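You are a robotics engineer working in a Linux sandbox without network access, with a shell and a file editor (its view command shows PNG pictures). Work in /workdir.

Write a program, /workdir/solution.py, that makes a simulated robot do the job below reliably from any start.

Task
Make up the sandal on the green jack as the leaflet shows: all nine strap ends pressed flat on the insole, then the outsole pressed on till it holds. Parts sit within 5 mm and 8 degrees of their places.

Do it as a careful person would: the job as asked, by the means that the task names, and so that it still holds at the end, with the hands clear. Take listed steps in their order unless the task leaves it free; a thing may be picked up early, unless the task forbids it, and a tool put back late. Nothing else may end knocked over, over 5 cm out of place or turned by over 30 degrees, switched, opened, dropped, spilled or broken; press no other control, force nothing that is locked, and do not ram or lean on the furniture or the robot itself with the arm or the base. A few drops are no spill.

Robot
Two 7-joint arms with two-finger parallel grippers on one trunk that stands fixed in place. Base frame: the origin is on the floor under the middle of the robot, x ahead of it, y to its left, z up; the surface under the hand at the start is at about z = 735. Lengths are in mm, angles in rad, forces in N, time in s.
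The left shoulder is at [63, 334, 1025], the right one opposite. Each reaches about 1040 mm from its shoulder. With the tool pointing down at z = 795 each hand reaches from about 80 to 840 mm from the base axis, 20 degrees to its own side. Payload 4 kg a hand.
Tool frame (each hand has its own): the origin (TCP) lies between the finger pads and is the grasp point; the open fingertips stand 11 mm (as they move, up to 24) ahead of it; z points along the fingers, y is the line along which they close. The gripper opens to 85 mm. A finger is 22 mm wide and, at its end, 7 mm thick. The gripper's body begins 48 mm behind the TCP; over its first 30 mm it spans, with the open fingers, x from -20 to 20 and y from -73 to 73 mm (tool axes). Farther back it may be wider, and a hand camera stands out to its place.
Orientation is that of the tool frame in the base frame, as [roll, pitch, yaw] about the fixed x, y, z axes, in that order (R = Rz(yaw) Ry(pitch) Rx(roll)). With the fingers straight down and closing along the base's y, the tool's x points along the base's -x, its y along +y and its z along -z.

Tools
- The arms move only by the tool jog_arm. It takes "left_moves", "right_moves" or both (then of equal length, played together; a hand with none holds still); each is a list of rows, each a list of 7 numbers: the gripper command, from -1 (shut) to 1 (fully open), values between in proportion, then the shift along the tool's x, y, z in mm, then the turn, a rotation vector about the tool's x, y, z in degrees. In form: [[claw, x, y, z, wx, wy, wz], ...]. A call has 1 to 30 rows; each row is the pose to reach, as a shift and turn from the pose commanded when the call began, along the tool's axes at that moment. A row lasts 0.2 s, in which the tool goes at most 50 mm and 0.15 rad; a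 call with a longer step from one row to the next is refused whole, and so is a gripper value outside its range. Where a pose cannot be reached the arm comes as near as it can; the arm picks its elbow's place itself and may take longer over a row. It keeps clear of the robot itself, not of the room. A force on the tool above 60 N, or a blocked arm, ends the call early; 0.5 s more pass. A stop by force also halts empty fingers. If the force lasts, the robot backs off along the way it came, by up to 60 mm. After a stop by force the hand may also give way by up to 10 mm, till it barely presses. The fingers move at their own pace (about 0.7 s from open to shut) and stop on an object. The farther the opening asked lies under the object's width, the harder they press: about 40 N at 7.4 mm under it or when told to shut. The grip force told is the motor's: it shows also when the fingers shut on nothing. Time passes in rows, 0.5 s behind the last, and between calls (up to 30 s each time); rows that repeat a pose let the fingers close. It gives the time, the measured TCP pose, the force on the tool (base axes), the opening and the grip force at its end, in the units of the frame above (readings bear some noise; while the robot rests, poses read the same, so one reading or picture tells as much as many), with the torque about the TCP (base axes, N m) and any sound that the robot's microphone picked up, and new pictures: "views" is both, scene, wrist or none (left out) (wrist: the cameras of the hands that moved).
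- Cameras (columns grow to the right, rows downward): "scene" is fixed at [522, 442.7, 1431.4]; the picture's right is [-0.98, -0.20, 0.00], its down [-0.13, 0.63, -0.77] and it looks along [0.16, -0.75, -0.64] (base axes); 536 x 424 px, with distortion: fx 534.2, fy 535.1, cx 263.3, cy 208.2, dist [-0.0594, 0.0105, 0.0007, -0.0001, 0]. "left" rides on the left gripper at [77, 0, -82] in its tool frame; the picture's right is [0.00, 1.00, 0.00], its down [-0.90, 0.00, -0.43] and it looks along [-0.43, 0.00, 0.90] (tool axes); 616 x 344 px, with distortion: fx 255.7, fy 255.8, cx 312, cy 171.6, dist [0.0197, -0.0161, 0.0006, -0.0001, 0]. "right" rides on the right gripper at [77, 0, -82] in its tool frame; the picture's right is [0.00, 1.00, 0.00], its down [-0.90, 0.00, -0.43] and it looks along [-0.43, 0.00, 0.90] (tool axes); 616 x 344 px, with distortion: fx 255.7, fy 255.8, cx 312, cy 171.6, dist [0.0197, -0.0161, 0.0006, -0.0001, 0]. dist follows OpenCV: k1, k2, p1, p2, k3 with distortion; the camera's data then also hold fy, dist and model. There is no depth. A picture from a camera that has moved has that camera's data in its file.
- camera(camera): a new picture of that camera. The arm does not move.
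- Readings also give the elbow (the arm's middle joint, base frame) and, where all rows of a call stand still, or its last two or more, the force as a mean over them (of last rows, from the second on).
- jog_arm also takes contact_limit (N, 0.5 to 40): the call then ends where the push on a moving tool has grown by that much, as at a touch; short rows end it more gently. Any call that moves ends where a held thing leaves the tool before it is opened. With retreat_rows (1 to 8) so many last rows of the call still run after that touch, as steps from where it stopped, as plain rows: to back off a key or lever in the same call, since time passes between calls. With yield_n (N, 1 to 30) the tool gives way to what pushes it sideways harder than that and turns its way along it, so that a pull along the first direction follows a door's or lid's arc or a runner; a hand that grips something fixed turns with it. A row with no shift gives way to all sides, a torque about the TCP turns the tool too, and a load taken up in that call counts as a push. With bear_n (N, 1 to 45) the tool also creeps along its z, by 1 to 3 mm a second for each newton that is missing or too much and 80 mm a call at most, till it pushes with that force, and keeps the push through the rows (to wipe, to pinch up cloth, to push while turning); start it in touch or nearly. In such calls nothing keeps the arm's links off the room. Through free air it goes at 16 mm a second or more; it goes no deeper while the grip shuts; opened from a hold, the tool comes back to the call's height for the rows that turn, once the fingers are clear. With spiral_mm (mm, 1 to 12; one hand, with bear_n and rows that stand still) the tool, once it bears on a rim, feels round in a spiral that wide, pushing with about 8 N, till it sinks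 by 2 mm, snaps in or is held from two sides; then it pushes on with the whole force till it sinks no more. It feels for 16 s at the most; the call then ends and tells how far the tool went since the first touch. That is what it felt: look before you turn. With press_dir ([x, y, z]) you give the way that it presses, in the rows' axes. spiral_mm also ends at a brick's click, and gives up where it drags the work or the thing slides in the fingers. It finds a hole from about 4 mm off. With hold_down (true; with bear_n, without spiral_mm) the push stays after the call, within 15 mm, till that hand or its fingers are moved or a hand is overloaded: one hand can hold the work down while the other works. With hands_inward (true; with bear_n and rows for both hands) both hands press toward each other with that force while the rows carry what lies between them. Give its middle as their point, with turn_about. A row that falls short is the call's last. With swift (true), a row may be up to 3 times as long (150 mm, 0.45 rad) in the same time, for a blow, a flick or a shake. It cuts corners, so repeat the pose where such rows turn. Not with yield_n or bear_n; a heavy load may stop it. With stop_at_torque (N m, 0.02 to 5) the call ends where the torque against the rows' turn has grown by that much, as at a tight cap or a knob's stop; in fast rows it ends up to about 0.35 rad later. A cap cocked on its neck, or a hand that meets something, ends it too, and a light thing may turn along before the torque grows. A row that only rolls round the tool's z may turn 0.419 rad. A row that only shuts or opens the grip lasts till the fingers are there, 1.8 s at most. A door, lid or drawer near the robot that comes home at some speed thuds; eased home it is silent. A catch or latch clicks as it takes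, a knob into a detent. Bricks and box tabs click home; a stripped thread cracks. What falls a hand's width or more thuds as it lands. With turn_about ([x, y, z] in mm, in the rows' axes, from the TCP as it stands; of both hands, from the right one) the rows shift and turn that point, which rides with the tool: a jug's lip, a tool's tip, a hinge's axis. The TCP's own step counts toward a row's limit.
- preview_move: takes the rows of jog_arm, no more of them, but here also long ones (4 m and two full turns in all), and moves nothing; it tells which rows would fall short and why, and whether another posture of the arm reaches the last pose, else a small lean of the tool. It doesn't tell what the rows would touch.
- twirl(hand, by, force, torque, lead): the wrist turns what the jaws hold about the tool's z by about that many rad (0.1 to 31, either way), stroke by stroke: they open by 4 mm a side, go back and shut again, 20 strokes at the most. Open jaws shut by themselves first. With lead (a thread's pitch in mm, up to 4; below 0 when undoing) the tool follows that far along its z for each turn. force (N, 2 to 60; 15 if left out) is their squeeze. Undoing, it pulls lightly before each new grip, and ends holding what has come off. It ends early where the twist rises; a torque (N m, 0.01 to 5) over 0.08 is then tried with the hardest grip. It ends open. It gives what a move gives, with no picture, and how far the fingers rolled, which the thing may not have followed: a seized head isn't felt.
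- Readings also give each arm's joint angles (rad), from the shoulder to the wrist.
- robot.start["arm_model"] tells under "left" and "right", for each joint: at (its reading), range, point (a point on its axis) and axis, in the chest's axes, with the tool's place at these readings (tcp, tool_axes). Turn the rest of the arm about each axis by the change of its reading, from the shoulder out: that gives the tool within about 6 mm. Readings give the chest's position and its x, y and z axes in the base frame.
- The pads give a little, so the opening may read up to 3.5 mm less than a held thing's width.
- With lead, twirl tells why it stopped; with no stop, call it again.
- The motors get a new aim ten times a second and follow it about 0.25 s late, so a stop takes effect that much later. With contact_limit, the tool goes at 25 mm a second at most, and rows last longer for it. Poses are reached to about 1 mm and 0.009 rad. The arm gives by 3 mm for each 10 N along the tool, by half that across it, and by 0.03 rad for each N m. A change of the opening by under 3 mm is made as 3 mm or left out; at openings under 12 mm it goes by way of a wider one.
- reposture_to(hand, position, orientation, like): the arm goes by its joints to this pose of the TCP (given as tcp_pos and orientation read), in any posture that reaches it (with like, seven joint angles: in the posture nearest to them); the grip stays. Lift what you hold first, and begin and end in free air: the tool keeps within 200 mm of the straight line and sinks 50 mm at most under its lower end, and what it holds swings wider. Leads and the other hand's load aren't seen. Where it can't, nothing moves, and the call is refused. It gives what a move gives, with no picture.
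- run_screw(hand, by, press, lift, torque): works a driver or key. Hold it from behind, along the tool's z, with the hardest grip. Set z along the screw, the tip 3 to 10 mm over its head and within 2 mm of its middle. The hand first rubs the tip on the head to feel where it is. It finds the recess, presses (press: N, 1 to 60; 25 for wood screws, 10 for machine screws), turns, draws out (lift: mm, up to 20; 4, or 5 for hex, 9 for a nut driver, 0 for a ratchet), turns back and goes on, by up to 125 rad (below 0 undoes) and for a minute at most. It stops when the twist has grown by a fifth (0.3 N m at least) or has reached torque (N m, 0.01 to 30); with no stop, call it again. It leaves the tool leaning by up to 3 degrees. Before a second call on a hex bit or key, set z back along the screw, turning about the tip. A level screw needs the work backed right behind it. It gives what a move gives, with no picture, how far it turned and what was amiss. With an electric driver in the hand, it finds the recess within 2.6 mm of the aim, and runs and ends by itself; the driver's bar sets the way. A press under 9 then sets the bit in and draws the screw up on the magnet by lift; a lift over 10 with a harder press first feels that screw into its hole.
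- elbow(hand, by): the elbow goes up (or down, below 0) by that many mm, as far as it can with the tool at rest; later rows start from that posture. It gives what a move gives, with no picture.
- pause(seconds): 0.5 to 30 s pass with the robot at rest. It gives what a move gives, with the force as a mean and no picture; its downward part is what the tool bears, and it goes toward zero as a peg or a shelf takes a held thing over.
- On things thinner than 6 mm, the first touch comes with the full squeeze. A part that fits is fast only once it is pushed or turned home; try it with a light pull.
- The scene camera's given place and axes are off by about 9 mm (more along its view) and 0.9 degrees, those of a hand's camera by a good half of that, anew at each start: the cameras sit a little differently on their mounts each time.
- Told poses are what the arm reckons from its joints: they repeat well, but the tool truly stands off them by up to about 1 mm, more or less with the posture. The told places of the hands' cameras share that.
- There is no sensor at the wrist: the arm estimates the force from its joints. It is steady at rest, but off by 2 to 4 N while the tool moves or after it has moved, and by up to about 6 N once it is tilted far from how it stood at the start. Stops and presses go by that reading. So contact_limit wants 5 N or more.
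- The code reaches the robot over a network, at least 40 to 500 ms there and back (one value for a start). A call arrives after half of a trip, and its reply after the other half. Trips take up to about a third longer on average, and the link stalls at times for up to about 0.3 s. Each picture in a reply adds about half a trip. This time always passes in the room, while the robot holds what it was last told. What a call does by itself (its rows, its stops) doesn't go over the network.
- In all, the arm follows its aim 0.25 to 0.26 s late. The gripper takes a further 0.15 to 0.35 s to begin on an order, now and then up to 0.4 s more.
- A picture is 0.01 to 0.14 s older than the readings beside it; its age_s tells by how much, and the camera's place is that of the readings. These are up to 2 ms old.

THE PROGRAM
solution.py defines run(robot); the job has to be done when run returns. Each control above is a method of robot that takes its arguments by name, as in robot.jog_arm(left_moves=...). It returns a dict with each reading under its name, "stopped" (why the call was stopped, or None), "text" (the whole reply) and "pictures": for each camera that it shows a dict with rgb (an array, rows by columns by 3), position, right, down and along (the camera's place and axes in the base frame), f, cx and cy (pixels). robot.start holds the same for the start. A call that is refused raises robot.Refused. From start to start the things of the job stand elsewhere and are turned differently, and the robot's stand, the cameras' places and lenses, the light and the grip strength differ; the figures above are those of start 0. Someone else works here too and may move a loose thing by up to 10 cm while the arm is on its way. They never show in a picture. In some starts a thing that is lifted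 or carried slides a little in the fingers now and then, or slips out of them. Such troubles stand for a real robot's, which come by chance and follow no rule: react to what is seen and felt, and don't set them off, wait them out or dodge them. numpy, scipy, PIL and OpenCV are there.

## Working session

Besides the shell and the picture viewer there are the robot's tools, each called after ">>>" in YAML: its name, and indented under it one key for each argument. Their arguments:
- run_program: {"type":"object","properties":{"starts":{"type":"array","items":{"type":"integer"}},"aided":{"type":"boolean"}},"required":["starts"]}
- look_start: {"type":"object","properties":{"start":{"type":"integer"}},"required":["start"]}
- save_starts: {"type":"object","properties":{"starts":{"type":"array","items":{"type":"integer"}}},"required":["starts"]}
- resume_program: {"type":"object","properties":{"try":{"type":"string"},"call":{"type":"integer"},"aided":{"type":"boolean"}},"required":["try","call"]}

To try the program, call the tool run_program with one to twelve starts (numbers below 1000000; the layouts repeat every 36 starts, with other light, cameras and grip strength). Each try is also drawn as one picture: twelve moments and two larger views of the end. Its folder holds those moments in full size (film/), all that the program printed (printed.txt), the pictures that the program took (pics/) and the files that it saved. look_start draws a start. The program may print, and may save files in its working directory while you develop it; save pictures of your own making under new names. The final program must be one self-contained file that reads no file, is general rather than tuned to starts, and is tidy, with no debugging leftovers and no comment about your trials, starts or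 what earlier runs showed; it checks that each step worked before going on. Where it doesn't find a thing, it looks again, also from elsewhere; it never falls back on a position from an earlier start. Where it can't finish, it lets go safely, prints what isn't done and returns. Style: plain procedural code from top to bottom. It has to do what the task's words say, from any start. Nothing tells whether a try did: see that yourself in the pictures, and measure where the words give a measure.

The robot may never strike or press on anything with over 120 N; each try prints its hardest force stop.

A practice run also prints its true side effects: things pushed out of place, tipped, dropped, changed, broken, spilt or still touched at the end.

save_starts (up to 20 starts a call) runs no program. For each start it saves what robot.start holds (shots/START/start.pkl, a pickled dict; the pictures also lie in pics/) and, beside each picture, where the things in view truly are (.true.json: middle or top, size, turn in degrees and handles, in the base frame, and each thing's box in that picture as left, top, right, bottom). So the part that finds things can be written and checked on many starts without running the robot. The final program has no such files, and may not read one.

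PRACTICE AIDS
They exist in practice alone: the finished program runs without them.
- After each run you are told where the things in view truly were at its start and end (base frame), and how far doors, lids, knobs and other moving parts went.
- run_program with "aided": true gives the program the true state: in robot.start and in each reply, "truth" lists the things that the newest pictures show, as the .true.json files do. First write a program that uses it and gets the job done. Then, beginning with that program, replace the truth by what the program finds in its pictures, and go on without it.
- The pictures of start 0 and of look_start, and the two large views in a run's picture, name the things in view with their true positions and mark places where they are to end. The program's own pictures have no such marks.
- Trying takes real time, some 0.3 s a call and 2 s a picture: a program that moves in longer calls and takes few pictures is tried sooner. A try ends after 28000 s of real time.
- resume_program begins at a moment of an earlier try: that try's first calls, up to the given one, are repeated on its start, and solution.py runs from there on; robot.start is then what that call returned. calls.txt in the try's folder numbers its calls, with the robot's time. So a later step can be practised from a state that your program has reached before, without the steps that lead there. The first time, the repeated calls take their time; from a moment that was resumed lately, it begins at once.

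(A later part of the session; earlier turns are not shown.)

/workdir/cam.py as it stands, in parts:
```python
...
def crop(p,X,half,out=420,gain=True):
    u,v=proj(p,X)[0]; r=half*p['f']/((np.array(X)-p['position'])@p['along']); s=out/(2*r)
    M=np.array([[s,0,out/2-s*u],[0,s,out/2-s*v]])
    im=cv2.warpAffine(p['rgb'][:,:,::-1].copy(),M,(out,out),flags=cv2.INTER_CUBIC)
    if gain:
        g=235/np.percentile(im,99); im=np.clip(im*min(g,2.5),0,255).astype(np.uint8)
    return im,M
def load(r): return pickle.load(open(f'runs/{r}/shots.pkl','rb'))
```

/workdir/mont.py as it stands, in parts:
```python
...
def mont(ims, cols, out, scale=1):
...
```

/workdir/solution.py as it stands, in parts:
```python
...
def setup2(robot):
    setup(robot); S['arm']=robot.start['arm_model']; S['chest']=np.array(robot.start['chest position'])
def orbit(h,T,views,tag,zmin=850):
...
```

```bash
cd /workdir; cat ba.py; cat mcal.py; cat mlast2.py; cat truth.py; cat tt.py; cat mont.py; python -c "
import pickle,numpy as np
np.set_printoptions(linewidth=200,suppress=True)
for f in ('upper.pkl','jack_cam.pkl','parts2.pkl','straps.pkl'):
    print(f)
    for k,v in pickle.load(open(f,'rb')).items(): print(' ',k,np.round(v,1).tolist())
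"
```

```text
from cam import *
from scipy.spatial.transform import Rotation as Rot
from scipy.optimize import least_squares
np.set_printoptions(precision=3,suppress=True,linewidth=150)
def Rof(p):
    return Rot.from_matrix(np.c_[p['right'],p['down'],p['along']]).as_matrix()
def fixed(p,x):
    q=dict(p); R=Rof(p); q['position']=p['position']+R@x[:3]; R2=R@Rot.from_rotvec(np.radians(x[3:6])).as_matrix()
    q['right'],q['down'],q['along']=R2.T; return q
def feats(p):
    g=cv2.cvtColor(p['rgb'],cv2.COLOR_RGB2GRAY); g=cv2.resize(g,None,fx=2,fy=2,interpolation=cv2.INTER_CUBIC)
    m=np.full(g.shape,255,np.uint8); m[440:,:470]=0; m[440:,800:]=0
    k,d=cv2.SIFT_create(contrastThreshold=0.015,enable_precise_upscale=True).detectAndCompute(g,m)
    uv=(np.array([a.pt for a in k])+.5)/2-.5
    n=cv2.undistortPoints(uv.reshape(-1,1,2),K_(p),np.array(p['dist'])).reshape(-1,2)
    return np.c_[n,np.ones(len(n))],d
def calib(S,verbose=True):
    F=[feats(p) for p in S]; C=np.array([p['position'] for p in S]); R=np.array([Rof(p) for p in S])
    I=[];J=[];A=[];B=[]
    for i in range(len(S)):
        for j in range(i):
            if np.linalg.norm(C[i]-C[j])<25: continue
            m=cv2.BFMatcher().knnMatch(F[i][1],F[j][1],k=2)
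            for a,b in m:
                if a.distance<0.7*b.distance: I.append(i);J.append(j);A.append(F[i][0][a.queryIdx]);B.append(F[j][0][a.trainIdx])
    I,J,A,B=map(np.array,(I,J,A,B))
    def res(x):
        c=C+R@x[:3]; r=R@Rot.from_rotvec(np.radians(x[3:6])).as_matrix()
        a=np.einsum('nij,nj->ni',r[I],A); b=np.einsum('nij,nj->ni',r[J],B); t=c[J]-c[I]
        na=np.cross(t,b); nb=np.cross(t,a)
        la=np.einsum('nji,nj->ni',r[I],na); lb=np.einsum('nji,nj->ni',r[J],nb)
        return S[0]['f']*(a*na).sum(1)/np.sqrt((la[:,:2]**2).sum(1)+(lb[:,:2]**2).sum(1))
    x=np.zeros(6)
    for sc in (4,1.5,0.5):
        o=least_squares(res,x,loss='cauchy',f_scale=sc); x=o.x
    e=res(x); ok=abs(e)<1.5
    if verbose: print(len(e),ok.sum(),'rms',e[ok].std().round(2),'x',x,'sd',np.sqrt(np.diag(np.linalg.inv(o.jac.T@o.jac)))*.4)
    return x
def uniq(S):
    U=[]
    for p in S:
        if p['hand']!='scene' and all(np.linalg.norm(p['position']-q['position'])>5 for q in U): U.append(p)
    return U
if __name__=='__main__':
    for r in ('004_start0','005_start0'):
        S=uniq(load(r)); print(len(S)); x=calib(S); calib(S[::2]); calib(S[1::2])
        p=S[0]; print(p['tcp'][1].T@(p['position']-p['tcp'][0]), p['tcp'][1].T@Rof(p))
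def tri(obs):
    A=np.zeros((3,3));b=np.zeros(3);L=[]
    for p,uv in obs:
        d=ray(p,uv)[0]; N=np.eye(3)-np.outer(d,d); A+=N; b+=N@p['position']; L.append((N,p['position']))
    X=np.linalg.solve(A,b); return X,max(np.linalg.norm(N@(X-c)) for N,c in L)
def uncrop(M,uv): return (np.array(uv,float)-M[:,2])/M[0,0]
import mjack,sys
from fit import *
S=mjack.S; par=mjack.par; par.d.update(pickle.load(open('jack.pkl','rb')))
NOM={'left':np.array([76.75,.05,-81.35]),'right':np.array([76.3,-.8,-81.35])}; RN=Rot.from_euler('xyz',[-25.5,0,90],degrees=True).as_matrix()
if sys.argv[1]=='tcp':
    for p in S:
        t,R=p['tcp']; p['position']=t+R@NOM[p['hand']]; p['right'],p['down'],p['along']=(R@RN).T
par.d['fing']=np.array([11,11,42.6,50,-26.5,11,42.6]); par.d['right']=np.array([3.1,-.5,9.6,-.44,-.45,.61])
def fingers(d):
    a,b,yi,yo,z0,z1,_=d['fing']; E=[]
    for s in (-1,1):
        E+=[seg((a,s*yo,z0+2),(a,s*yo,z0+18),5),seg((-a,s*yi,z0+2),(-a,s*yi,z1-7),8),seg((-5,s*yi,z1),(5,s*yi,z1),4),seg((a,s*(yi+1.5),z0+2),(a,s*(yi+1.5),z1-7),6),seg((a,s*(yi+2),z0),(a,s*(yo-1),z0),3)]
    return np.vstack(E)
FV=S[:42:2]
def scene(d,vis):
    o=mjack.scene(d,vis); F=fingers(d)
    for p in FV:
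        R=Rof(p)@RN.T; t=p['position']-R@NOM[p['hand']]
        o.append((fixed(p,d[p['hand']]),place(F,R,t),np.ones(len(F),bool),False))
    return o
for p in S: prep(p)
solve(par,['pose','left','right','fing','plate','post','block','bolt'],scene,[3,2,1.5,1.5],lambda d:np.r_[(d['fing'][0]-11)*20])
for k,v in par.d.items(): print(k,v.round(2))
pickle.dump(par.d,open('jack_'+sys.argv[1]+'.pkl','wb'))
from fit import *
from scipy.interpolate import PchipInterpolator
S=load('006_start29'); J=pickle.load(open('jack_cam.pkl','rb'))
S=[fixed(p,J[p['hand']]) for p in S]
for p in S: prep(p)
L0,I0,O0=pickle.load(open('parts.pkl','rb'))
N=16; TH=np.arange(N)*2*np.pi/N
def toR(P):
    Q=spl(P,600,True); x0,x1=Q[:,0].min(),Q[:,0].max(); i0,i1=Q[:,0].argmin(),Q[:,0].argmax(); Q=np.roll(Q,-i1,0); i0=(i0-i1)%600
    x=(x0+x1)/2+(x1-x0)/2*np.cos(TH); y=np.r_[np.interp(x[:N//2+1],Q[:i0+1,0][::-1],Q[:i0+1,1][::-1]),np.interp(x[N//2+1:],Q[i0:,0],Q[i0:,1])]
    return np.r_[x0,x1,y]
def ring(r,z,n):
    a=np.arange(n)*2*np.pi/n; return np.c_[(r[0]+r[1])/2+(r[1]-r[0])/2*np.cos(a),spl(r[2:],n,True),np.full(n,z)]
def inset(C,t):
    e=curve(C,True); return C+t*np.c_[-e[:,4],e[:,3],0*e[:,0]]
def sm(P,w): return w*(np.roll(P,2,0)-4*np.roll(P,1,0)+6*P-4*np.roll(P,-1,0)+np.roll(P,-2,0)).ravel()
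LP=[638,-256,786.5,0,0,-30]; IP=[794,-232,749,0,0,-83]; OP=[747,3,742.3,0,0,-73]
ZS=np.array([31.5,24,12,0,-14,-31.5])
def lastshape(d,n=120,m=30):
    return PchipInterpolator(-ZS,[ring(P,z,n) for P,z in zip(d['rings'],ZS)])(np.linspace(-31.5,31.5,m))
def egg(x0,x1,ry,cy=0): return np.r_[x0,x1,cy+ry*np.sign(np.sin(TH))*abs(np.sin(TH))**.7]
def mk(d,vis,E,Sf,V,occ):
    R,t=pose6(d['pose']); E,Sf=place(E,R,t),place(Sf,R,t); o=[]
    if vis: G=grid(occ())
    for p in V:
        W,v=withcontour(E,Sf,p['position'],.04)
        if vis: I=np.nonzero(v)[0]; v[I]=visible(G,(W[I,:3]-t)@R,R.T@(p['position']-t),3)
        o.append((p,W,v,True))
    return o
def solid(G):
    s=surf(G)[:,3:].reshape(G.shape); s*=np.sign(((G-G.mean(1,keepdims=True))*s).sum())
    G=G-.8*s
    return np.vstack([G.reshape(-1,3),(G-s).reshape(-1,3)]+[(G[2]*(1-u)+u*G[2][::-1]) for u in np.linspace(0,.5,50)])
if __name__=='__main__':
    top=toR(L0['rings'][0]); sc_=lambda a,b:np.r_[top[:2]*a,top[2:]*b]
    par=Par(pose=LP,rings=[top,sc_(1.05,1.06),np.r_[-72,64,top[2:]*1.02],egg(-70,36,26),egg(-66,12,21),egg(-58,5,14)])
    V=S[28:38]+[S[i] for i in (22,23,24,27,42)]
    def scene(d,vis):
        G=lastshape(d); return mk(d,vis,np.vstack([curve(G[0],True),curve(G[-1],True)[::3]]),surf(G),V,lambda:solid(lastshape(d,500,130)))
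    R0=par.d['rings'].copy()
    def prior(d):
        D=d['rings']-R0
        return np.concatenate([sm(d['rings'][0,2:],.03)]+[sm(P[2:],.15) for P in D[1:]]+[.3*np.diff(D,2,axis=0).ravel()])
    solve(par,['rings'],scene,[5,4,3,2,2,1.5],prior,w0=.15); L=par.d; sc=scene(par.d,True)
    ims=[overlay(*sc[i][:3],LP[:3],90,450) for i in (0,7,6,9,2,1,5,11)]
    print(L['rings'].round(1).tolist())
    par=Par(pose=IP,o=toR(I0['o']),w=[1.,12.]); V=[S[i] for i in (38,39,36,28,29,21,18,42)]
    def scene(d,vis):
        T=ring(d['o'],2,90); return mk(d,vis,np.vstack([curve(inset(T,d['w'][0]),True),curve(inset(T,d['w'][1]),True)]),np.zeros((0,6)),V,lambda:np.array([[0,0,-50.]]))
    solve(par,['o','w'],scene,[4,3,2,2],lambda d:np.r_[sm(d['o'][2:],.03),(d['w'][0]-1)*50],w0=.15); I=par.d; sc=scene(par.d,True); print(I['o'].round(1).tolist(),I['w'])
    ims+=[overlay(*sc[i][:3],IP[:3],90,450) for i in (1,2)]
    par=Par(pose=OP,o=toR(O0['o']),z=[3.]); V=[S[i] for i in (40,41,17,20,21,25,18,22,24)]
    def scene(d,vis):
        T=ring(d['o'],d['z'][0],90); return mk(d,vis,curve(T,True),np.zeros((0,6)),V,lambda:np.array([[0,0,-50.]]))
    solve(par,['o','z'],scene,[4,3,2,2],lambda d:sm(d['o'][2:],.03),w0=.15); O=par.d; sc=scene(par.d,True); print(O['o'].round(1).tolist(),O['z'])
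    ims+=[overlay(*sc[i][:3],OP[:3],90,450) for i in (1,3)]
    pickle.dump((L,I,O),open('parts2.pkl','wb'))
    mont(ims,4,'v/a.png',.8)
import json,glob,pickle,numpy as np
from scipy.spatial.transform import Rotation as Rot
ORD='first second third fourth fifth sixth seventh eighth ninth'.split()
def things(s):
    T={}
    for f in glob.glob(f'/workdir/shots/{s}/pics/*.true.json'):
        for t in json.load(open(f))['things']: T.setdefault(t['name'],t)
    return T
if __name__=='__main__':
    P={o:[] for o in ORD}
    for s in range(36):
        T=things(s); u=T['moulded upper']
        if u['tilt']==0:
            R=Rot.from_euler('z',u['yaw'],degrees=True).as_matrix()
            for o in ORD:
                t=T.get(o+' strap end')
                if t: P[o].append(np.r_[R.T@(np.array(t['pivot'])-u['centre']),R.T@(np.array(t['centre'])-u['centre']),R.T@t['axis'],t['now']])
    M={o:np.mean(P[o],0) for o in ORD}
    np.set_printoptions(precision=2,suppress=True,linewidth=150)
    for o in ORD: print(o,len(P[o]),M[o],np.std(P[o],0).max().round(2))
    pickle.dump(M,open('straps.pkl','wb'))
    for s in range(36):
        T=things(s); u=T['moulded upper']
        A=[];B=[]
        for o in ORD:
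            t=T.get(o+' strap end')
            if t:
                A+=[M[o][:3],M[o][6:9]*100]; B+=[np.array(t['pivot'])-u['centre'],np.array(t['axis'])*100]
        if u['tilt']:
            if not A: print(s,'none',u); continue
            R,e=Rot.align_vectors(B,A); print(s,len(A)//2,u['centre'],u['yaw'],u['tilt'],'rpy',R.as_euler('xyz',degrees=True),'up',R.as_matrix()[2],round(e,1),set(T[k]['now'] for k in T if 'strap end' in k))
import json,glob,pickle,sys
for s in range(int(sys.argv[1]),int(sys.argv[2])):
    T={}
    for f in glob.glob(f'shots/{s}/pics/*.true.json'):
        for t in json.load(open(f))['things']: T[t['name']]=t
    st=pickle.load(open(f'shots/{s}/start.pkl','rb'))
    print('---',s,'L',st['left_tcp_pos'],'R',st['right_tcp_pos'],'cam',st['pictures']['scene']['position'])
    for n,t in sorted(T.items()):
        if 'strap end' in n: continue
        print('   ',n,t['centre'],t.get('size'),t.get('yaw'),t.get('tilt'),t.get('foot_top_z'))
import sys, cv2, numpy as np
def mont(ims, cols, out, scale=1):
    ims=[cv2.imread(i) if isinstance(i,str) else i for i in ims]
    h=max(i.shape[0] for i in ims); w=max(i.shape[1] for i in ims)
    rows=(len(ims)+cols-1)//cols
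    M=np.zeros((rows*h,cols*w,3),np.uint8)
    for k,i in enumerate(ims):
        M[(k//cols)*h:(k//cols)*h+i.shape[0],(k%cols)*w:(k%cols)*w+i.shape[1]]=i
    if scale!=1: M=cv2.resize(M,None,fx=scale,fy=scale,interpolation=cv2.INTER_CUBIC if scale>1 else cv2.INTER_AREA)
    cv2.imwrite(out,M)
if __name__=='__main__':
    mont(sys.argv[4:],int(sys.argv[2]),sys.argv[1],float(sys.argv[3]))
upper.pkl
  pose [405.1, 97.7, 769.4, 0.0, 0.0, -64.7]
  left [1.0, -0.8, -6.6, -0.7, -0.2, 0.3]
  top [[18.3, 1.2], [12.9, 17.5], [-3.8, 27.0], [-26.5, 26.4], [-48.3, 26.0], [-65.6, 15.8], [-70.5, 1.8], [-66.3, -12.2], [-50.4, -22.6], [-26.6, -26.0], [-2.6, -23.9], [12.6, -14.5]]
  bot [[5.2, 1.3], [1.6, 10.5], [-10.3, 17.1], [-26.9, 18.6], [-44.0, 16.3], [-56.2, 11.2], [-60.1, 1.6], [-56.4, -7.6], [-44.4, -13.5], [-27.4, -14.4], [-10.3, -13.5], [1.6, -7.7]]
  mid [[14.8, 1.6], [9.6, 13.8], [-5.9, 21.7], [-26.5, 23.2], [-46.7, 20.1], [-60.9, 12.2], [-66.2, 1.1], [-61.0, -9.5], [-46.5, -17.2], [-26.6, -21.4], [-5.9, -19.0], [9.6, -11.0]]
  cz [-33.9, -11.0, 1.6]
  rim [[-1.7, -27.3], [20.5, -30.2], [40.6, -26.1], [55.1, -18.1], [70.5, -2.9], [72.4, 10.2], [69.3, 22.7], [51.0, 32.3], [31.2, 34.6], [17.4, 33.5], [-2.6, 25.4]]
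  rz [17.0, 1.9]
  rear [[3.0, -26.0, 3.8], [12.0, -20.5, 0.8], [25.0, -10.6, -2.9], [28.3, 2.0, -0.4], [24.9, 13.3, -1.9], [12.0, 23.1, -0.4], [2.2, 26.3, 4.1]]
  keel [[45.3, 3.7, 1.3], [62.5, 8.5, 5.6]]
  tee [-8.4, 11.3]
  piv [[10.3, 33.7], [32.9, 33.8], [56.6, 29.8], [72.5, 9.6], [59.7, -13.3], [39.9, -26.3], [17.2, -30.4], [-25.9, -25.0], [-25.9, 27.6]]
  hd [90.6, 86.6, 70.7, 0.2, -50.1, -65.0, -89.5, -90.7, 90.4]
  low [14.4, 15.2, 14.9, 13.3, 15.6, 13.1, 15.4, -13.9, -12.3]
  w [12.3, 14.4]
  L [14.3, 17.7]
  taper [0.7, 1.7, -0.0]
  glue [0.2, 1.0, 0.6, 0.6]
  zp [34.5]
  foot [-0.6, 0.8, 1.0, -0.7, 1.0, 0.9, 0.7, 0.3, 0.3]
jack_cam.pkl
  pose [611.3, -92.6, 5.2]
  z [735.0]
  left [1.0, -0.7, -6.6, -0.6, -0.1, 0.3]
  right [3.9, -0.9, 9.5, -0.5, -1.0, 0.7]
  plate [88.4, 43.7, 14.0]
  block [-71.8, 16.3, 28.5, 49.8]
  fence [-44.4, -2.9, -28.7, -23.0, 23.5, 29.3, 56.7]
  heel [-68.5, -61.0, -17.6, 18.0]
  post [30.3, 41.9, -42.7, -36.3, 36.3, 42.7, 105.4]
  toe [41.3, 54.7, -11.4, 11.7, 73.1]
  bolt [80.2, 35.9, 17.7, 5.0]
  fing [11.0, 11.0, 42.7, 49.3, -25.9, 11.4, 42.6]
parts2.pklTraceback (most recent call last):
  File "<string>", line 6, in <module>
    for k,v in pickle.load(open(f,'rb')).items(): print(' ',k,np.round(v,1).tolist())
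               ^^^^^^^^^^^^^^^^^^^^^^^^^^^^^^^
AttributeError: 'tuple' object has no attribute 'items'
```

View /workdir/start0/pics/000_scene.png

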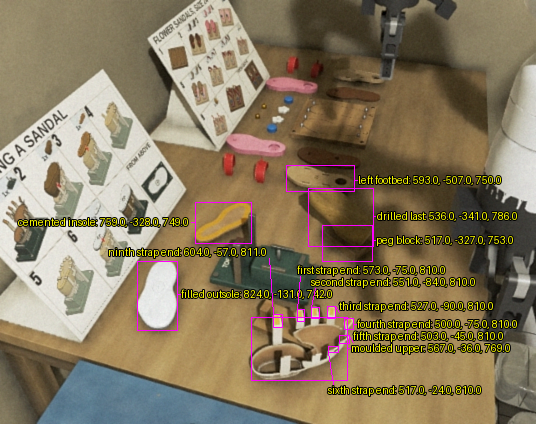

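```bash
cd /workdir; export OMP_NUM_THREADS=1 OPENBLAS_NUM_THREADS=1; cat > t.py <<'E'
from fit import *
S=load('006_start29')
ims=[crop(S[i],[405,97,780],90,450)[0] for i in (14,1,9,7)]+[crop(S[i],[610,-90,780],105,450)[0] for i in (17,21,20,26)]+[crop(S[i],[638,-256,786],95,450)[0] for i in (28,35,34)]+[crop(S[38],[794,-232,749],95,450)[0]]
mont(ims,4,'v/a.png')
E
python t.py; ls v; ls runs/004_start0/pics | head -50
```

```text
a.png
b.png
c.png
000_left.json
000_left.png
000_right.json
000_right.png
000_scene.json
000_scene.png
005_right.json
005_right.png
007_right.json
007_right.png
009_right.json
009_right.png
011_right.json
011_right.png
014_right.json
014_right.png
016_right.json
016_right.png
021_right.json
021_right.png
023_right.json
023_right.png
025_right.json
025_right.png
028_right.json
028_right.png
030_right.json
030_right.png
032_right.json
032_right.png
035_right.json
035_right.png
037_right.json
037_right.png
038_scene.json
038_scene.png
```

View /workdir/v/a.png

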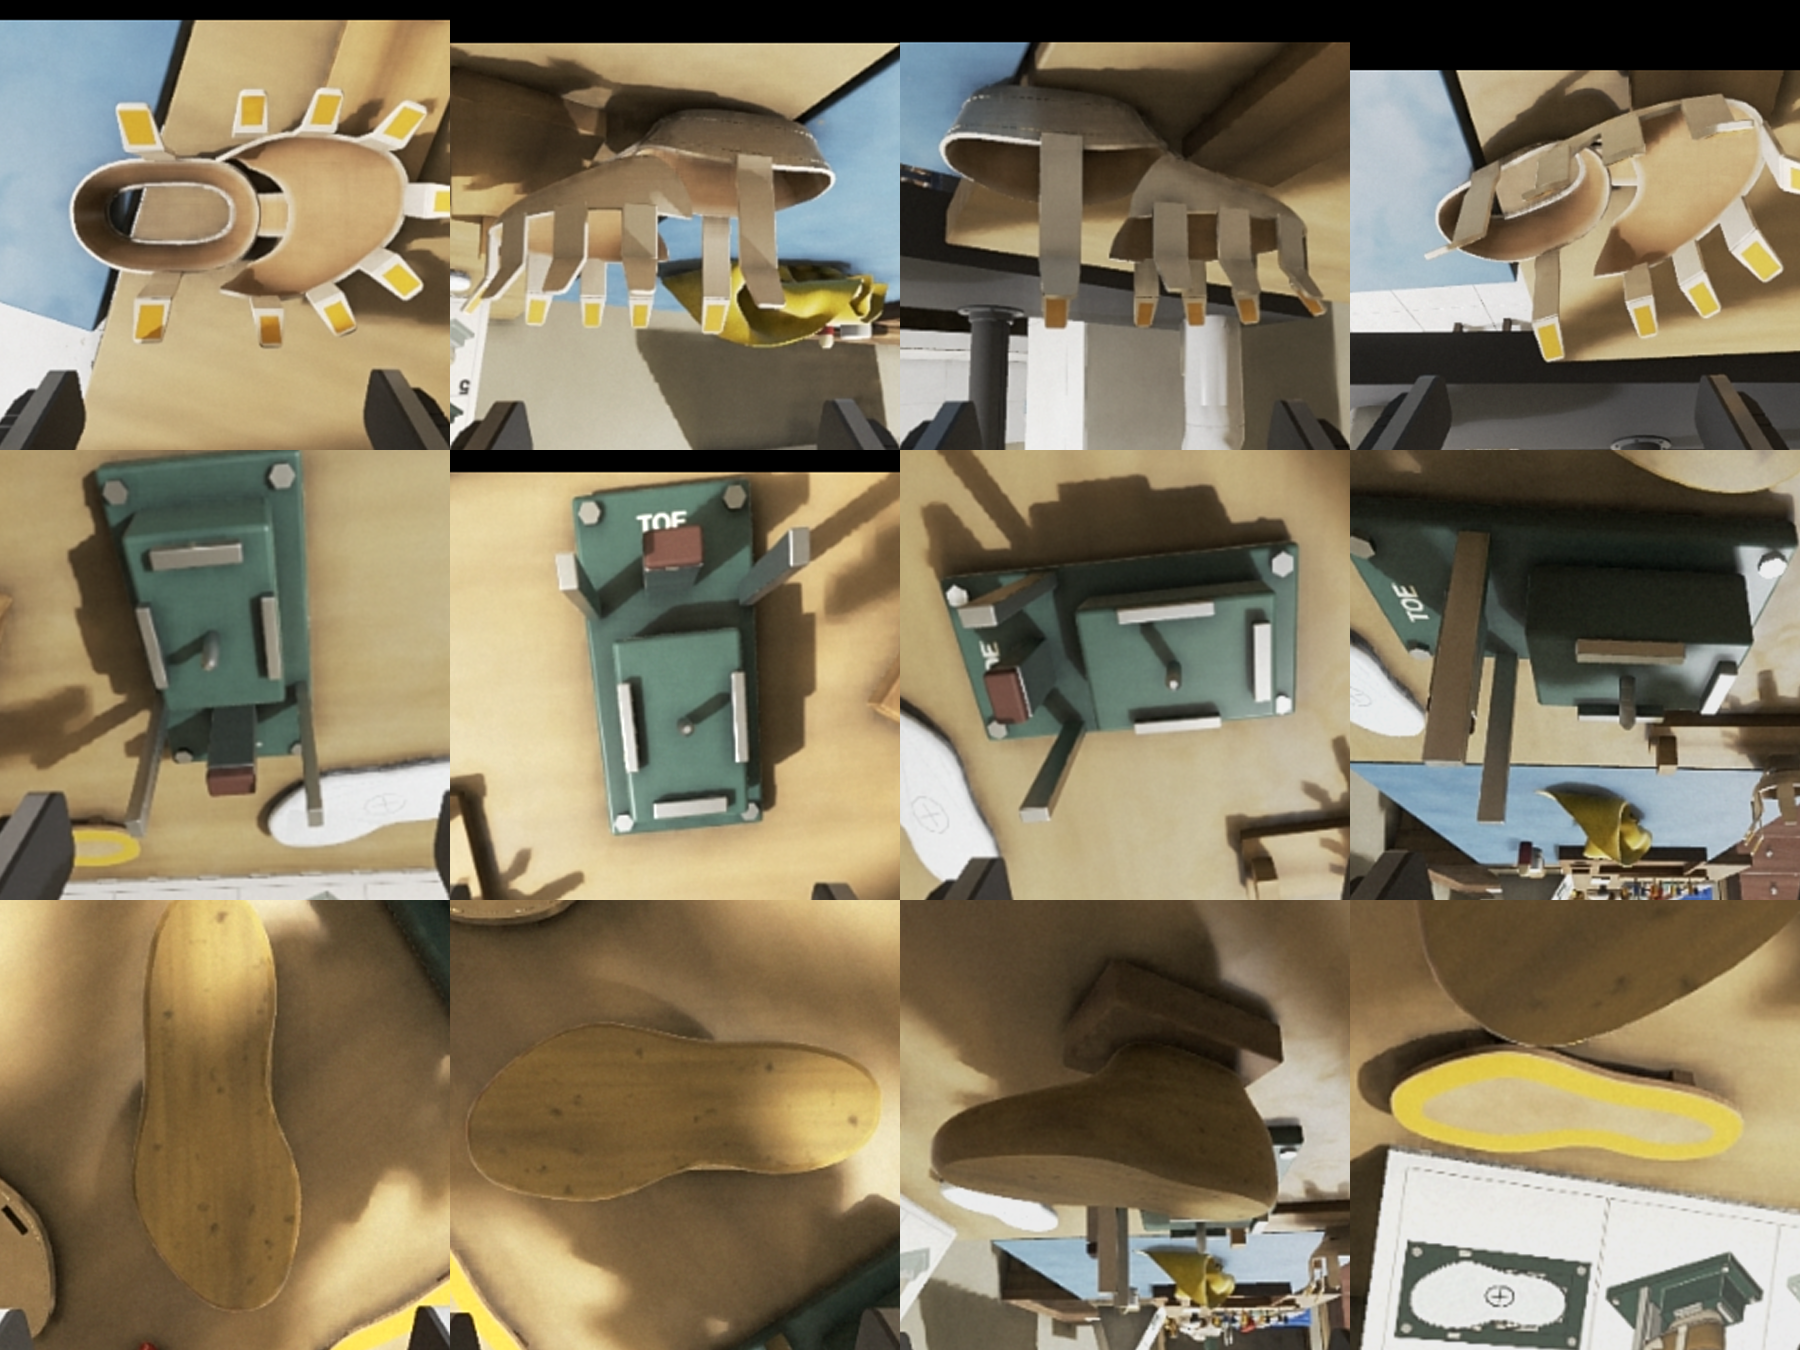

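```bash
cd /workdir; mkdir -p src; cat > src/xlib.py <<'E'
import numpy as np, pickle, time
from scipy.spatial.transform import Rotation as Rot
np.set_printoptions(precision=1,suppress=True,linewidth=170)
S={}
def T(p=(0,0,0),rpy=(0,0,0)):
    M=np.eye(4); M[:3,:3]=Rot.from_euler('xyz',rpy,degrees=True).as_matrix(); M[:3,3]=p; return M
inv=np.linalg.inv
def six(M): return np.r_[M[:3,3],Rot.from_matrix(M[:3,:3]).as_euler('xyz',degrees=True)]
def down(p,yaw=0): return T(p,(0,0,yaw))@T(rpy=(0,180,0))
def up(M,h): return T((0,0,h))@M
def back(M,h): return M@T((0,0,-h))
def setup(robot):
    S.update(robot=robot,last=robot.start,shots=[],truth={},chest=np.array([0,0,1024.8]))
    S['arm']=robot.start.get('arm_model') or ARM
    S['grip']={h:(1. if robot.start[h+'_finger_gap']>80 else robot.start[h+'_finger_gap']/42.5-1-(.2 if robot.start[h+'_grasp_force']>5 else 0)) for h in ('left','right')}
    note(robot.start)
def note(r):
    S['last']=r
    for t in r.get('truth') or []: S['truth'][t['name']]=t
    for k,p in (r.get('pictures') or {}).items():
        p=dict(p,hand=k,truth=r.get('truth'),tag=S.get('tag'))
        if k!='scene': p['tcp']=pose(k); p['gap']=r[k+'_finger_gap']
        S['shots'].append(p)
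    return r
def pose(h):
    r=S['last']; return T(r[h+'_tcp_pos'],np.degrees(r[h+'_orientation']))
def chain(h,q):
    m=S['arm'][h]; q=np.atleast_2d(q); n=len(q)
    R=np.tile(np.eye(3),(n,1,1)); t=np.zeros((n,3)); P=[];A=[]
    for j in range(7):
        a=np.array(m['axis'][j]); a=a/np.linalg.norm(a); c=np.array(m['point'][j])
        P.append(R@c+t); A.append(R@a)
        Q=Rot.from_rotvec(np.outer(q[:,j]-m['at'][j],a)).as_matrix()
        R=R@Q; t=P[-1]-R@c
    c0=S['chest']; M=np.tile(np.eye(4),(n,1,1)); M[:,:3,3]=R@np.array(m['tcp'])+t+c0; M[:,:3,:3]=R@Rot.from_matrix(np.array(m['tool_axes']).T).as_matrix()
    return M, np.stack(P,1)+c0, np.stack(A,1)
def ik(h,M):
    M=np.reshape(M,(-1,4,4)); p=M[:,:3,3]; R=M[:,:3,:3]; n=len(p); m=S['arm'][h]
    lo,hi=np.array(m['range']).T
    w=p-309*R[:,:,2]-np.array(m['point'][1])-S['chest']
    q=np.tile([0,.6,0,1.4,0,1.0,0],(n,1)); q[:,0]=np.arctan2(w[:,1],w[:,0])*m['axis'][0][2]
    for it in range(50):
        X,P,A=chain(h,q); x=X[:,:3,3]; Rx=X[:,:3,:3]
        e=np.c_[p-x,300*Rot.from_matrix(R@Rx.transpose(0,2,1)).as_rotvec()]
        if it==0:
            tw=Rot.from_matrix(Rx.transpose(0,2,1)@R).as_quat(); 
            q[:,6]+=2*np.arctan2(tw[:,2],tw[:,3])*np.sign((A[:,6]*Rx[:,:,2]).sum(1)); continue
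        J=np.concatenate([np.cross(A,x[:,None]-P),300*A],2).transpose(0,2,1)
        G=J.transpose(0,2,1)@np.linalg.inv(J@J.transpose(0,2,1)+(400 if it<35 else 25)*np.eye(6))
        pull=-0.15*q*[0,0,1,0,.3,0,0]*(it<35)
        dq=(G@e[:,:,None])[:,:,0]+pull-(G@J@pull[:,:,None])[:,:,0]
        q+=dq*np.minimum(1,0.3/(abs(dq).max(1,keepdims=True)+1e-9))
        q[:,:6]=np.clip(q[:,:6],lo[:6]+[.1,.1,.1,.2,.1,.1],hi[:6]-.1)
    q[:,6]=(q[:,6]+np.pi)%(2*np.pi)-np.pi
    return q,np.linalg.norm(e,axis=1)
def between(A,B,step,ang=.13):
    w=Rot.from_matrix(A[:3,:3].T@B[:3,:3]).as_rotvec(); n=max(1,int(np.ceil(max(np.linalg.norm(B[:3,3]-A[:3,3])/step,np.linalg.norm(w)/ang)))); out=[]
    for k in range(1,n+1):
        M=np.eye(4); M[:3,:3]=A[:3,:3]@Rot.from_rotvec(w*k/n).as_matrix(); M[:3,3]=A[:3,3]+(B[:3,3]-A[:3,3])*k/n; out.append(M)
    return out
def move(h,*way,step=40,gap=None,hold=0,say=None,**kw):
    if gap is not None: S['grip'][h]=gap/42.5-1
    A=pose(h); path=[]
    for B in way or [A]: path+=between(A,B,step); A=B
    path+=[A]*hold; ref=inv(pose(h))
    while path:
        rows=[[float(x) for x in (max(-1,S['grip'][h]),*D[:3,3],*np.degrees(Rot.from_matrix(D[:3,:3]).as_rotvec()))] for D in ref@np.array(path[:30])]
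        r=note(S['robot'].jog_arm(**{h+'_moves':rows},**kw)); ref=inv(path[:30][-1]); path=path[30:]
        if r['stopped']: break
    e=six(inv(A)@pose(h))
    if say or r['stopped'] or abs(e).max()>2: print(say,'t',r['time'],h,r['stopped'],'at',pose(h)[:3,3],'err',e,'F',r[h+'_force'],'gap',r[h+'_finger_gap'],r[h+'_grasp_force'],r.get('sound'))
    return r
def travel(h,M,**kw):
    q1,e=ik(h,M); q0=np.array(S['last'][h+'_joint angles'])
    if e[0]>1 or abs(q1[0,6])>3: print('unreachable',e,q1)
    n=int(abs(q1-q0).max()/.3)+1; s=np.linspace(0,1,n+1)[1:-1]; A=pose(h); way=[]
    if n>1:
        way=chain(h,q0+np.outer(s,q1[0]-q0))[0]; way[:,:3,3]=A[:3,3]+np.outer(s,M[:3,3]-A[:3,3])
    return move(h,*way,M,**kw)
CAM=T((76.5,0,-81.35),(-25.5,0,90))
def campose(target,dist,az,tilt,upd=10):
    return T(target,(0,0,az))@T(rpy=(0,-tilt,0))@T((0,0,dist))@T(rpy=(0,-upd,0))@T(rpy=(180,0,90))@inv(CAM)
def snap(h,tag=None):
    S['tag']=tag; r=S['robot'].camera(camera=h); L=S['last']
    for t in r.get('truth') or []: S['truth'][t['name']]=t
    p=dict(r['pictures'][h],hand=h,truth=r.get('truth'),tag=tag)
    if h!='scene': p['tcp']=pose(h); p['gap']=L[h+'_finger_gap']
    S['shots'].append(p); return p
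def dump(): pickle.dump(S['shots'],open('shots.pkl','wb'))
def tru(n):
    t=[v for k,v in S['truth'].items() if k.endswith(n)][0]; return T(t['centre'],(0,0,t['yaw']))
def show(*ns):
    for n in ns:
        for k,t in S['truth'].items():
            if k.endswith(n): print('   ',k,t['centre'],t.get('yaw'),t.get('tilt'),t.get('now'),t.get('pivot'))
E
python - <<'E'
import pickle
s=pickle.load(open('/workdir/shots/29/start.pkl','rb'))
open('/workdir/src/arm.py','w').write('ARM='+repr(s['arm_model'])+'\n')
print(s['arm_model']); print([k for k in s]); print(s['left_tcp_pos'],s['right_tcp_pos'])
E
python tt.py 29 30
cat > src/x1.py <<'E'
J=T((611.3,-92.6,735),(0,0,5.16))
def run(robot):
    setup(robot); h='left'
    travel('right',down((400,-520,1050),180),say='park')
    travel(h,campose((405,97,770),250,150,0),say='look'); snap(h)
    U=tru('upper'); show('upper')
    best=None
    for yaw in (90,-90):
        G=T((-63.5,1.7,-25),(0,-20,0))@down((0,0,24),yaw)
        P=J@T((3.5,-1.7,84.4))
        q,e=ik(h,[U@G,P@G]); print(yaw,q,e); c=abs(q[:,6]).max()
        if best is None or c<best[0]: best=c,G
    G=best[1]
    travel(h,back(U@G,70),gap=26,say='pre'); snap(h)
    move(h,U@G,step=15,contact_limit=6,say='in'); snap(h)
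    move(h,gap=0,hold=5,say='shut'); snap(h); show('upper')
    move(h,up(U@G,30),step=10,say='lift')
    move(h,up(U@G,170),say='lift'); snap(h); snap('scene'); show('upper','strap end')
    print(six(inv(pose(h))@tru('upper')),six(inv(G)))
    travel(h,up(P@G,80),say='over'); snap(h); show('upper')
    dump()
E
cat src/arm.py src/xlib.py src/x1.py > solution.py
```

```text
{'left': {'at': [0.06039, 0.29845, -0.56392, 1.2898, 0.15795, 1.59698, 2.54068], 'range': [[-3.05433, 3.05433], [-2.19911, 2.19911], [-3.05433, 3.05433], [0.03491, 2.53073], [-3.05433, 3.05433], [-2.04204, 2.04204], [-3.05433, 3.05433]], 'point': [[60.0, 330.0, -128.4], [60.3, 335.4, 0.0], [122.4, 338.0, 201.1], [180.6, 329.1, 403.2], [349.0, 206.3, 409.7], [436.3, 146.3, 412.5], [436.3, 146.2, 245.0]], 'axis': [[0.0, 0.0, -1.0], [0.0604, 0.9982, 0.0], [0.2934, -0.0177, 0.9558], [0.5609, 0.8128, -0.1571], [0.8251, -0.5643, 0.0264], [0.5645, 0.8254, 0.0001], [0.0002, -0.0001, -1.0]], 'slides': [False, False, False, False, False, False, False], 'tcp': [436.3, 146.2, 103.0], 'tool_axes': [[-1.0, -0.001, -0.0002], [-0.001, 1.0, -0.0001], [0.0002, -0.0001, -1.0]]}, 'right': {'at': [-0.70372, 0.54838, -1.36973, 1.47201, 0.53686, 1.55352, 2.49792], 'range': [[-3.05433, 3.05433], [-2.19911, 2.19911], [-3.05433, 3.05433], [0.03491, 2.53073], [-3.05433, 3.05433], [-2.04204, 2.04204], [-3.05433, 3.05433]], 'point': [[60.0, -330.0, -128.4], [56.5, -334.1, 0.0], [136.0, -409.9, 179.5], [216.4, -476.5, 362.3], [379.8, -346.9, 361.5], [464.4, -283.2, 359.5], [464.0, -283.3, 192.0]], 'axis': [[0.0, 0.0, 1.0], [0.6471, 0.7624, 0.0], [-0.3974, 0.3373, -0.8534], [-0.5083, 0.6934, 0.5108], [-0.7995, -0.6004, 0.0194], [-0.6005, 0.7996, -0.0007], [0.0013, 0.0019, 1.0]], 'slides': [False, False, False, False, False, False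, False], 'tcp': [463.8, -283.6, 50.0], 'tool_axes': [[-1.0, -0.0004, 0.0013], [-0.0004, 1.0, -0.0019], [-0.0013, -0.0019, -1.0]]}}
['stopped', 'text', 'time', 'left_tcp_pos', 'left_orientation', 'left_force', 'left_wrist_torque', 'left_finger_gap', 'left_grasp_force', 'left_joint angles', 'left_elbow', 'right_tcp_pos', 'right_orientation', 'right_force', 'right_wrist_torque', 'right_finger_gap', 'right_grasp_force', 'right_joint angles', 'right_elbow', 'chest position', 'chest axes', 'pictures', 'arm_model']
[436.3, 146.1, 1127.8] [463.6, -283.6, 1074.8]
--- 29 L [436.3, 146.1, 1127.8] R [463.6, -283.6, 1074.8] cam [ 394.9  507.9 1552.2]
    cemented insole [794.0, -232.0, 749.0] [143.0, 59.0, 4.0] -83.0 0 [747.0, 751.0]
    drilled last [638.0, -256.0, 786.0] [145.0, 60.0, 63.0] -30.0 0 [755.0, 818.0]
    filled outsole [747.0, 3.0, 742.0] [151.0, 67.0, 14.0] -73.0 0 [735.0, 750.0]
    left footbed [609.0, -394.0, 750.0] [151.0, 67.0, 7.0] 5.0 0 [747.0, 754.0]
    moulded upper [405.0, 97.0, 769.0] [148.0, 73.0, 69.0] -65.0 0 [735.0, 804.0]
    peg block [617.0, -245.0, 753.0] [85.0, 50.0, 36.0] -30.0 0 [735.0, 771.0]
    rib rest [608.0, -394.0, 741.0] [85.0, 36.0, 12.0] 5.0 0 [735.0, 747.0]
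```

>>> run_program:
  starts: [29]
  aided: true

```text
start 29: the program ran to its end; ended at 30 s after 15 calls; force stops 0; side effects: jack upper is still touched; picture: runs/007_start29/film.png
truly, at the start (base frame, mm): moulded upper middle [405.0, 97.0, 769.0], turned -65.0 degrees; drilled last middle [638.0, -256.0, 786.0], turned -30.0 degrees; cemented insole middle [794.0, -232.0, 749.0], turned -83.0 degrees; filled outsole middle [747.0, 3.0, 742.0], turned -73.0 degrees; ninth strap end middle [424.0, 135.0, 811.0], turned to 125.0 degrees (shut 0.0, open 125.0); first strap end middle [444.0, 105.0, 810.0], turned to 125.0 degrees (shut 0.0, open 125.0); second strap end middle [454.0, 84.0, 810.0], turned to 125.0 degrees (shut 0.0, open 125.0); eighth strap end middle [366.0, 108.0, 811.0], turned to 125.0 degrees (shut 0.0, open 125.0); third strap end middle [461.0, 59.0, 810.0], turned to 125.0 degrees (shut 0.0, open 125.0); seventh strap end middle [381.0, 67.0, 810.0], turned to 125.0 degrees (shut 0.0, open 125.0); sixth strap end middle [395.0, 47.0, 810.0], turned to 125.0 degrees (shut 0.0, open 125.0); fifth strap end middle [417.0, 33.0, 810.0], turned to 125.0 degrees (shut 0.0, open 125.0); fourth strap end middle [447.0, 32.0, 810.0], turned to 125.0 degrees (shut 0.0, open 125.0); peg block middle [617.0, -245.0, 753.0], turned -30.0 degrees; left footbed middle [609.0, -394.0, 750.0], turned 5.0 degrees; rib rest middle [608.0, -394.0, 741.0], turned 5.0 degrees
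truly, at the end (base frame, mm): moulded upper middle [617.0, -95.0, 895.0], turned 5.0 degrees; drilled last middle [638.0, -256.0, 786.0], turned -30.0 degrees; cemented insole middle [794.0, -232.0, 749.0], turned -83.0 degrees; filled outsole middle [747.0, 3.0, 742.0], turned -73.0 degrees; eighth strap end middle [598.0, -127.0, 939.0], turned to 125.0 degrees (shut 0.0, open 125.0); first strap end middle [628.0, -55.0, 934.0], turned to 125.0 degrees (shut 0.0, open 125.0); seventh strap end middle [641.0, -128.0, 933.0], turned to 125.0 degrees (shut 0.0, open 125.0); second strap end middle [651.0, -54.0, 932.0], turned to 125.0 degrees (shut 0.0, open 125.0); sixth strap end middle [665.0, -121.0, 931.0], turned to 125.0 degrees (shut 0.0, open 125.0); third strap end middle [676.0, -56.0, 929.0], turned to 125.0 degrees (shut 0.0, open 125.0); fifth strap end middle [685.0, -106.0, 928.0], turned to 125.0 degrees (shut 0.0, open 125.0); fourth strap end middle [697.0, -78.0, 927.0], turned to 125.0 degrees (shut 0.0, open 125.0); peg block middle [617.0, -245.0, 753.0], turned -30.0 degrees; toe rest middle [478.0, 51.0, 753.0], turned 8.0 degrees; rib rest middle [793.0, -232.0, 741.0], turned -83.0 degrees; left footbed middle [609.0, -394.0, 750.0], turned 5.0 degrees
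truly, parts that move: ninth strap end turns from 0 (shut) to 125 (open) degrees: 125 at the start, 125 to 125 on the way, 125 at the end; first strap end turns from 0 (shut) to 125 (open) degrees: 125 at the start, 125 to 125 on the way, 125 at the end; second strap end turns from 0 (shut) to 125 (open) degrees: 125 at the start, 125 to 125 on the way, 125 at the end; eighth strap end turns from 0 (shut) to 125 (open) degrees: 125 at the start, 125 to 125 on the way, 125 at the end; third strap end turns from 0 (shut) to 125 (open) degrees: 125 at the start, 125 to 125 on the way, 125 at the end; seventh strap end turns from 0 (shut) to 125 (open) degrees: 125 at the start, 125 to 125 on the way, 125 at the end; sixth strap end turns from 0 (shut) to 125 (open) degrees: 125 at the start, 125 to 125 on the way, 125 at the end; fifth strap end turns from 0 (shut) to 125 (open) degrees: 125 at the start, 125 to 125 on the way, 125 at the end
park t 6.2 right None at [ 400.2 -520.5 1049.6] err [ 0.2  0.5  0.4 -0.2 -0.1  0.1] F [-0.5, 1.9, 1.4] gap 85.2 0.1 None
look t 12.2 left None at [359.8 122.8 921.1] err [-0.1  0.3  0.   0.  -0.2  0.2] F [-0.9, 1.2, -0.3] gap 85.2 0.1 None
    moulded upper [405.0, 97.0, 769.0] -65.0 0 None None
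90 [[-0.1  0.7 -0.4  2.4 -0.  -0.1  2.5]
 [ 0.9  0.9  0.1  1.3  0.3  0.8  0.4]] [0. 0.]
-90 [[-0.1  0.7 -0.4  2.4 -0.  -0.1 -0.6]
 [ 0.9  0.9  0.1  1.3  0.3  0.8 -2.7]] [0. 0.]
unreachable [0.] [[-0.2  0.4 -0.4  2.4 -0.6  0.2  3. ]]
pre t 17.5 left None at [366.6 185.  832.7] err [-0.7  0.2 -0.5  0.3 -0.2 -0.2] F [-1.5, 0.0, -0.3] gap 26.4 0.0 None
in t 21.1 left None at [376.4 161.8 765.6] err [ 0.2 -0.5  1.2 -0.1 -0.   0.1] F [-1.3, 1.0, 0.3] gap 26.4 0.0 None
shut t 23.4 left None at [376.7 161.6 768.1] err [-0.2 -1.1 -2.2  0.9  0.   0.1] F [-2.2, 1.3, 3.5] gap 8.7 38.2 None
    moulded upper [405.0, 95.0, 770.0] -66.0 2 None None
lift t 24.7 left None at [376.4 162.9 795.5] err [-0.2  0.5  1.  -0.6  0.   0.1] F [-2.2, 0.7, -1.5] gap 8.1 38.8 None
lift t 26.1 left None at [376.6 162.5 935.6] err [-0.2  0.   1.  -0.5  0.1 -0.1] F [-2.4, 0.0, -1.5] gap 8.1 38.3 None
    moulded upper [406.0, 95.0, 932.0] -65.0 6 None None
    ninth strap end [427.0, 128.0, 976.0] None None 125.0 [422.0, 127.0, 969.0]
    first strap end [446.0, 97.0, 971.0] None None 125.0 [442.0, 96.0, 965.0]
    second strap end [456.0, 76.0, 968.0] None None 125.0 [452.0, 75.0, 963.0]
    eighth strap end [368.0, 101.0, 976.0] None None 125.0 [373.0, 104.0, 969.0]
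    third strap end [462.0, 52.0, 966.0] None None 125.0 [458.0, 52.0, 960.0]
    seventh strap end [383.0, 60.0, 970.0] None None 125.0 [386.0, 63.0, 964.0]
    sixth strap end [397.0, 40.0, 967.0] None None 125.0 [399.0, 44.0, 961.0]
    fifth strap end [418.0, 27.0, 965.0] None None 125.0 [420.0, 31.0, 959.0]
    fourth strap end [448.0, 25.0, 963.0] None None 125.0 [446.0, 29.0, 958.0]
[   1.9  -68.2   28.  -179.9  -19.5  -90. ] [   1.7  -68.2   22.2 -180.   -20.   -90. ]
over t 29.4 left None at [544.4 -99.6 898.9] err [ 1.  -1.6 -1.5  0.   0.1 -0.2] F [-1.9, -0.3, 0.2] gap 8.1 39.1 None
    moulded upper [617.0, -95.0, 895.0] 5.0 6 None None
```

```bash
cd /workdir; cat runs/007_start29/calls.txt | cut -c1-150; python mont.py v/a.png 3 1 runs/007_start29/pics/0*[0-9]_*.png; ls runs/007_start29/film
```

```text
1 6.2 s jog_arm
2 12.2 s jog_arm
3 12.3 s camera
4 17.5 s jog_arm
5 17.6 s camera
6 21.1 s jog_arm
7 21.1 s camera
8 23.4 s jog_arm
9 23.5 s camera
10 24.7 s jog_arm
11 26.1 s jog_arm
12 26.2 s camera
13 26.4 s camera
14 29.4 s jog_arm
15 29.5 s camera
00_0s.png
01_6s.png
02_6s.png
03_12s.png
04_12s.png
05_18s.png
06_18s.png
07_23s.png
08_23s.png
09_26s.png
10_26s.png
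11_30s.png
```

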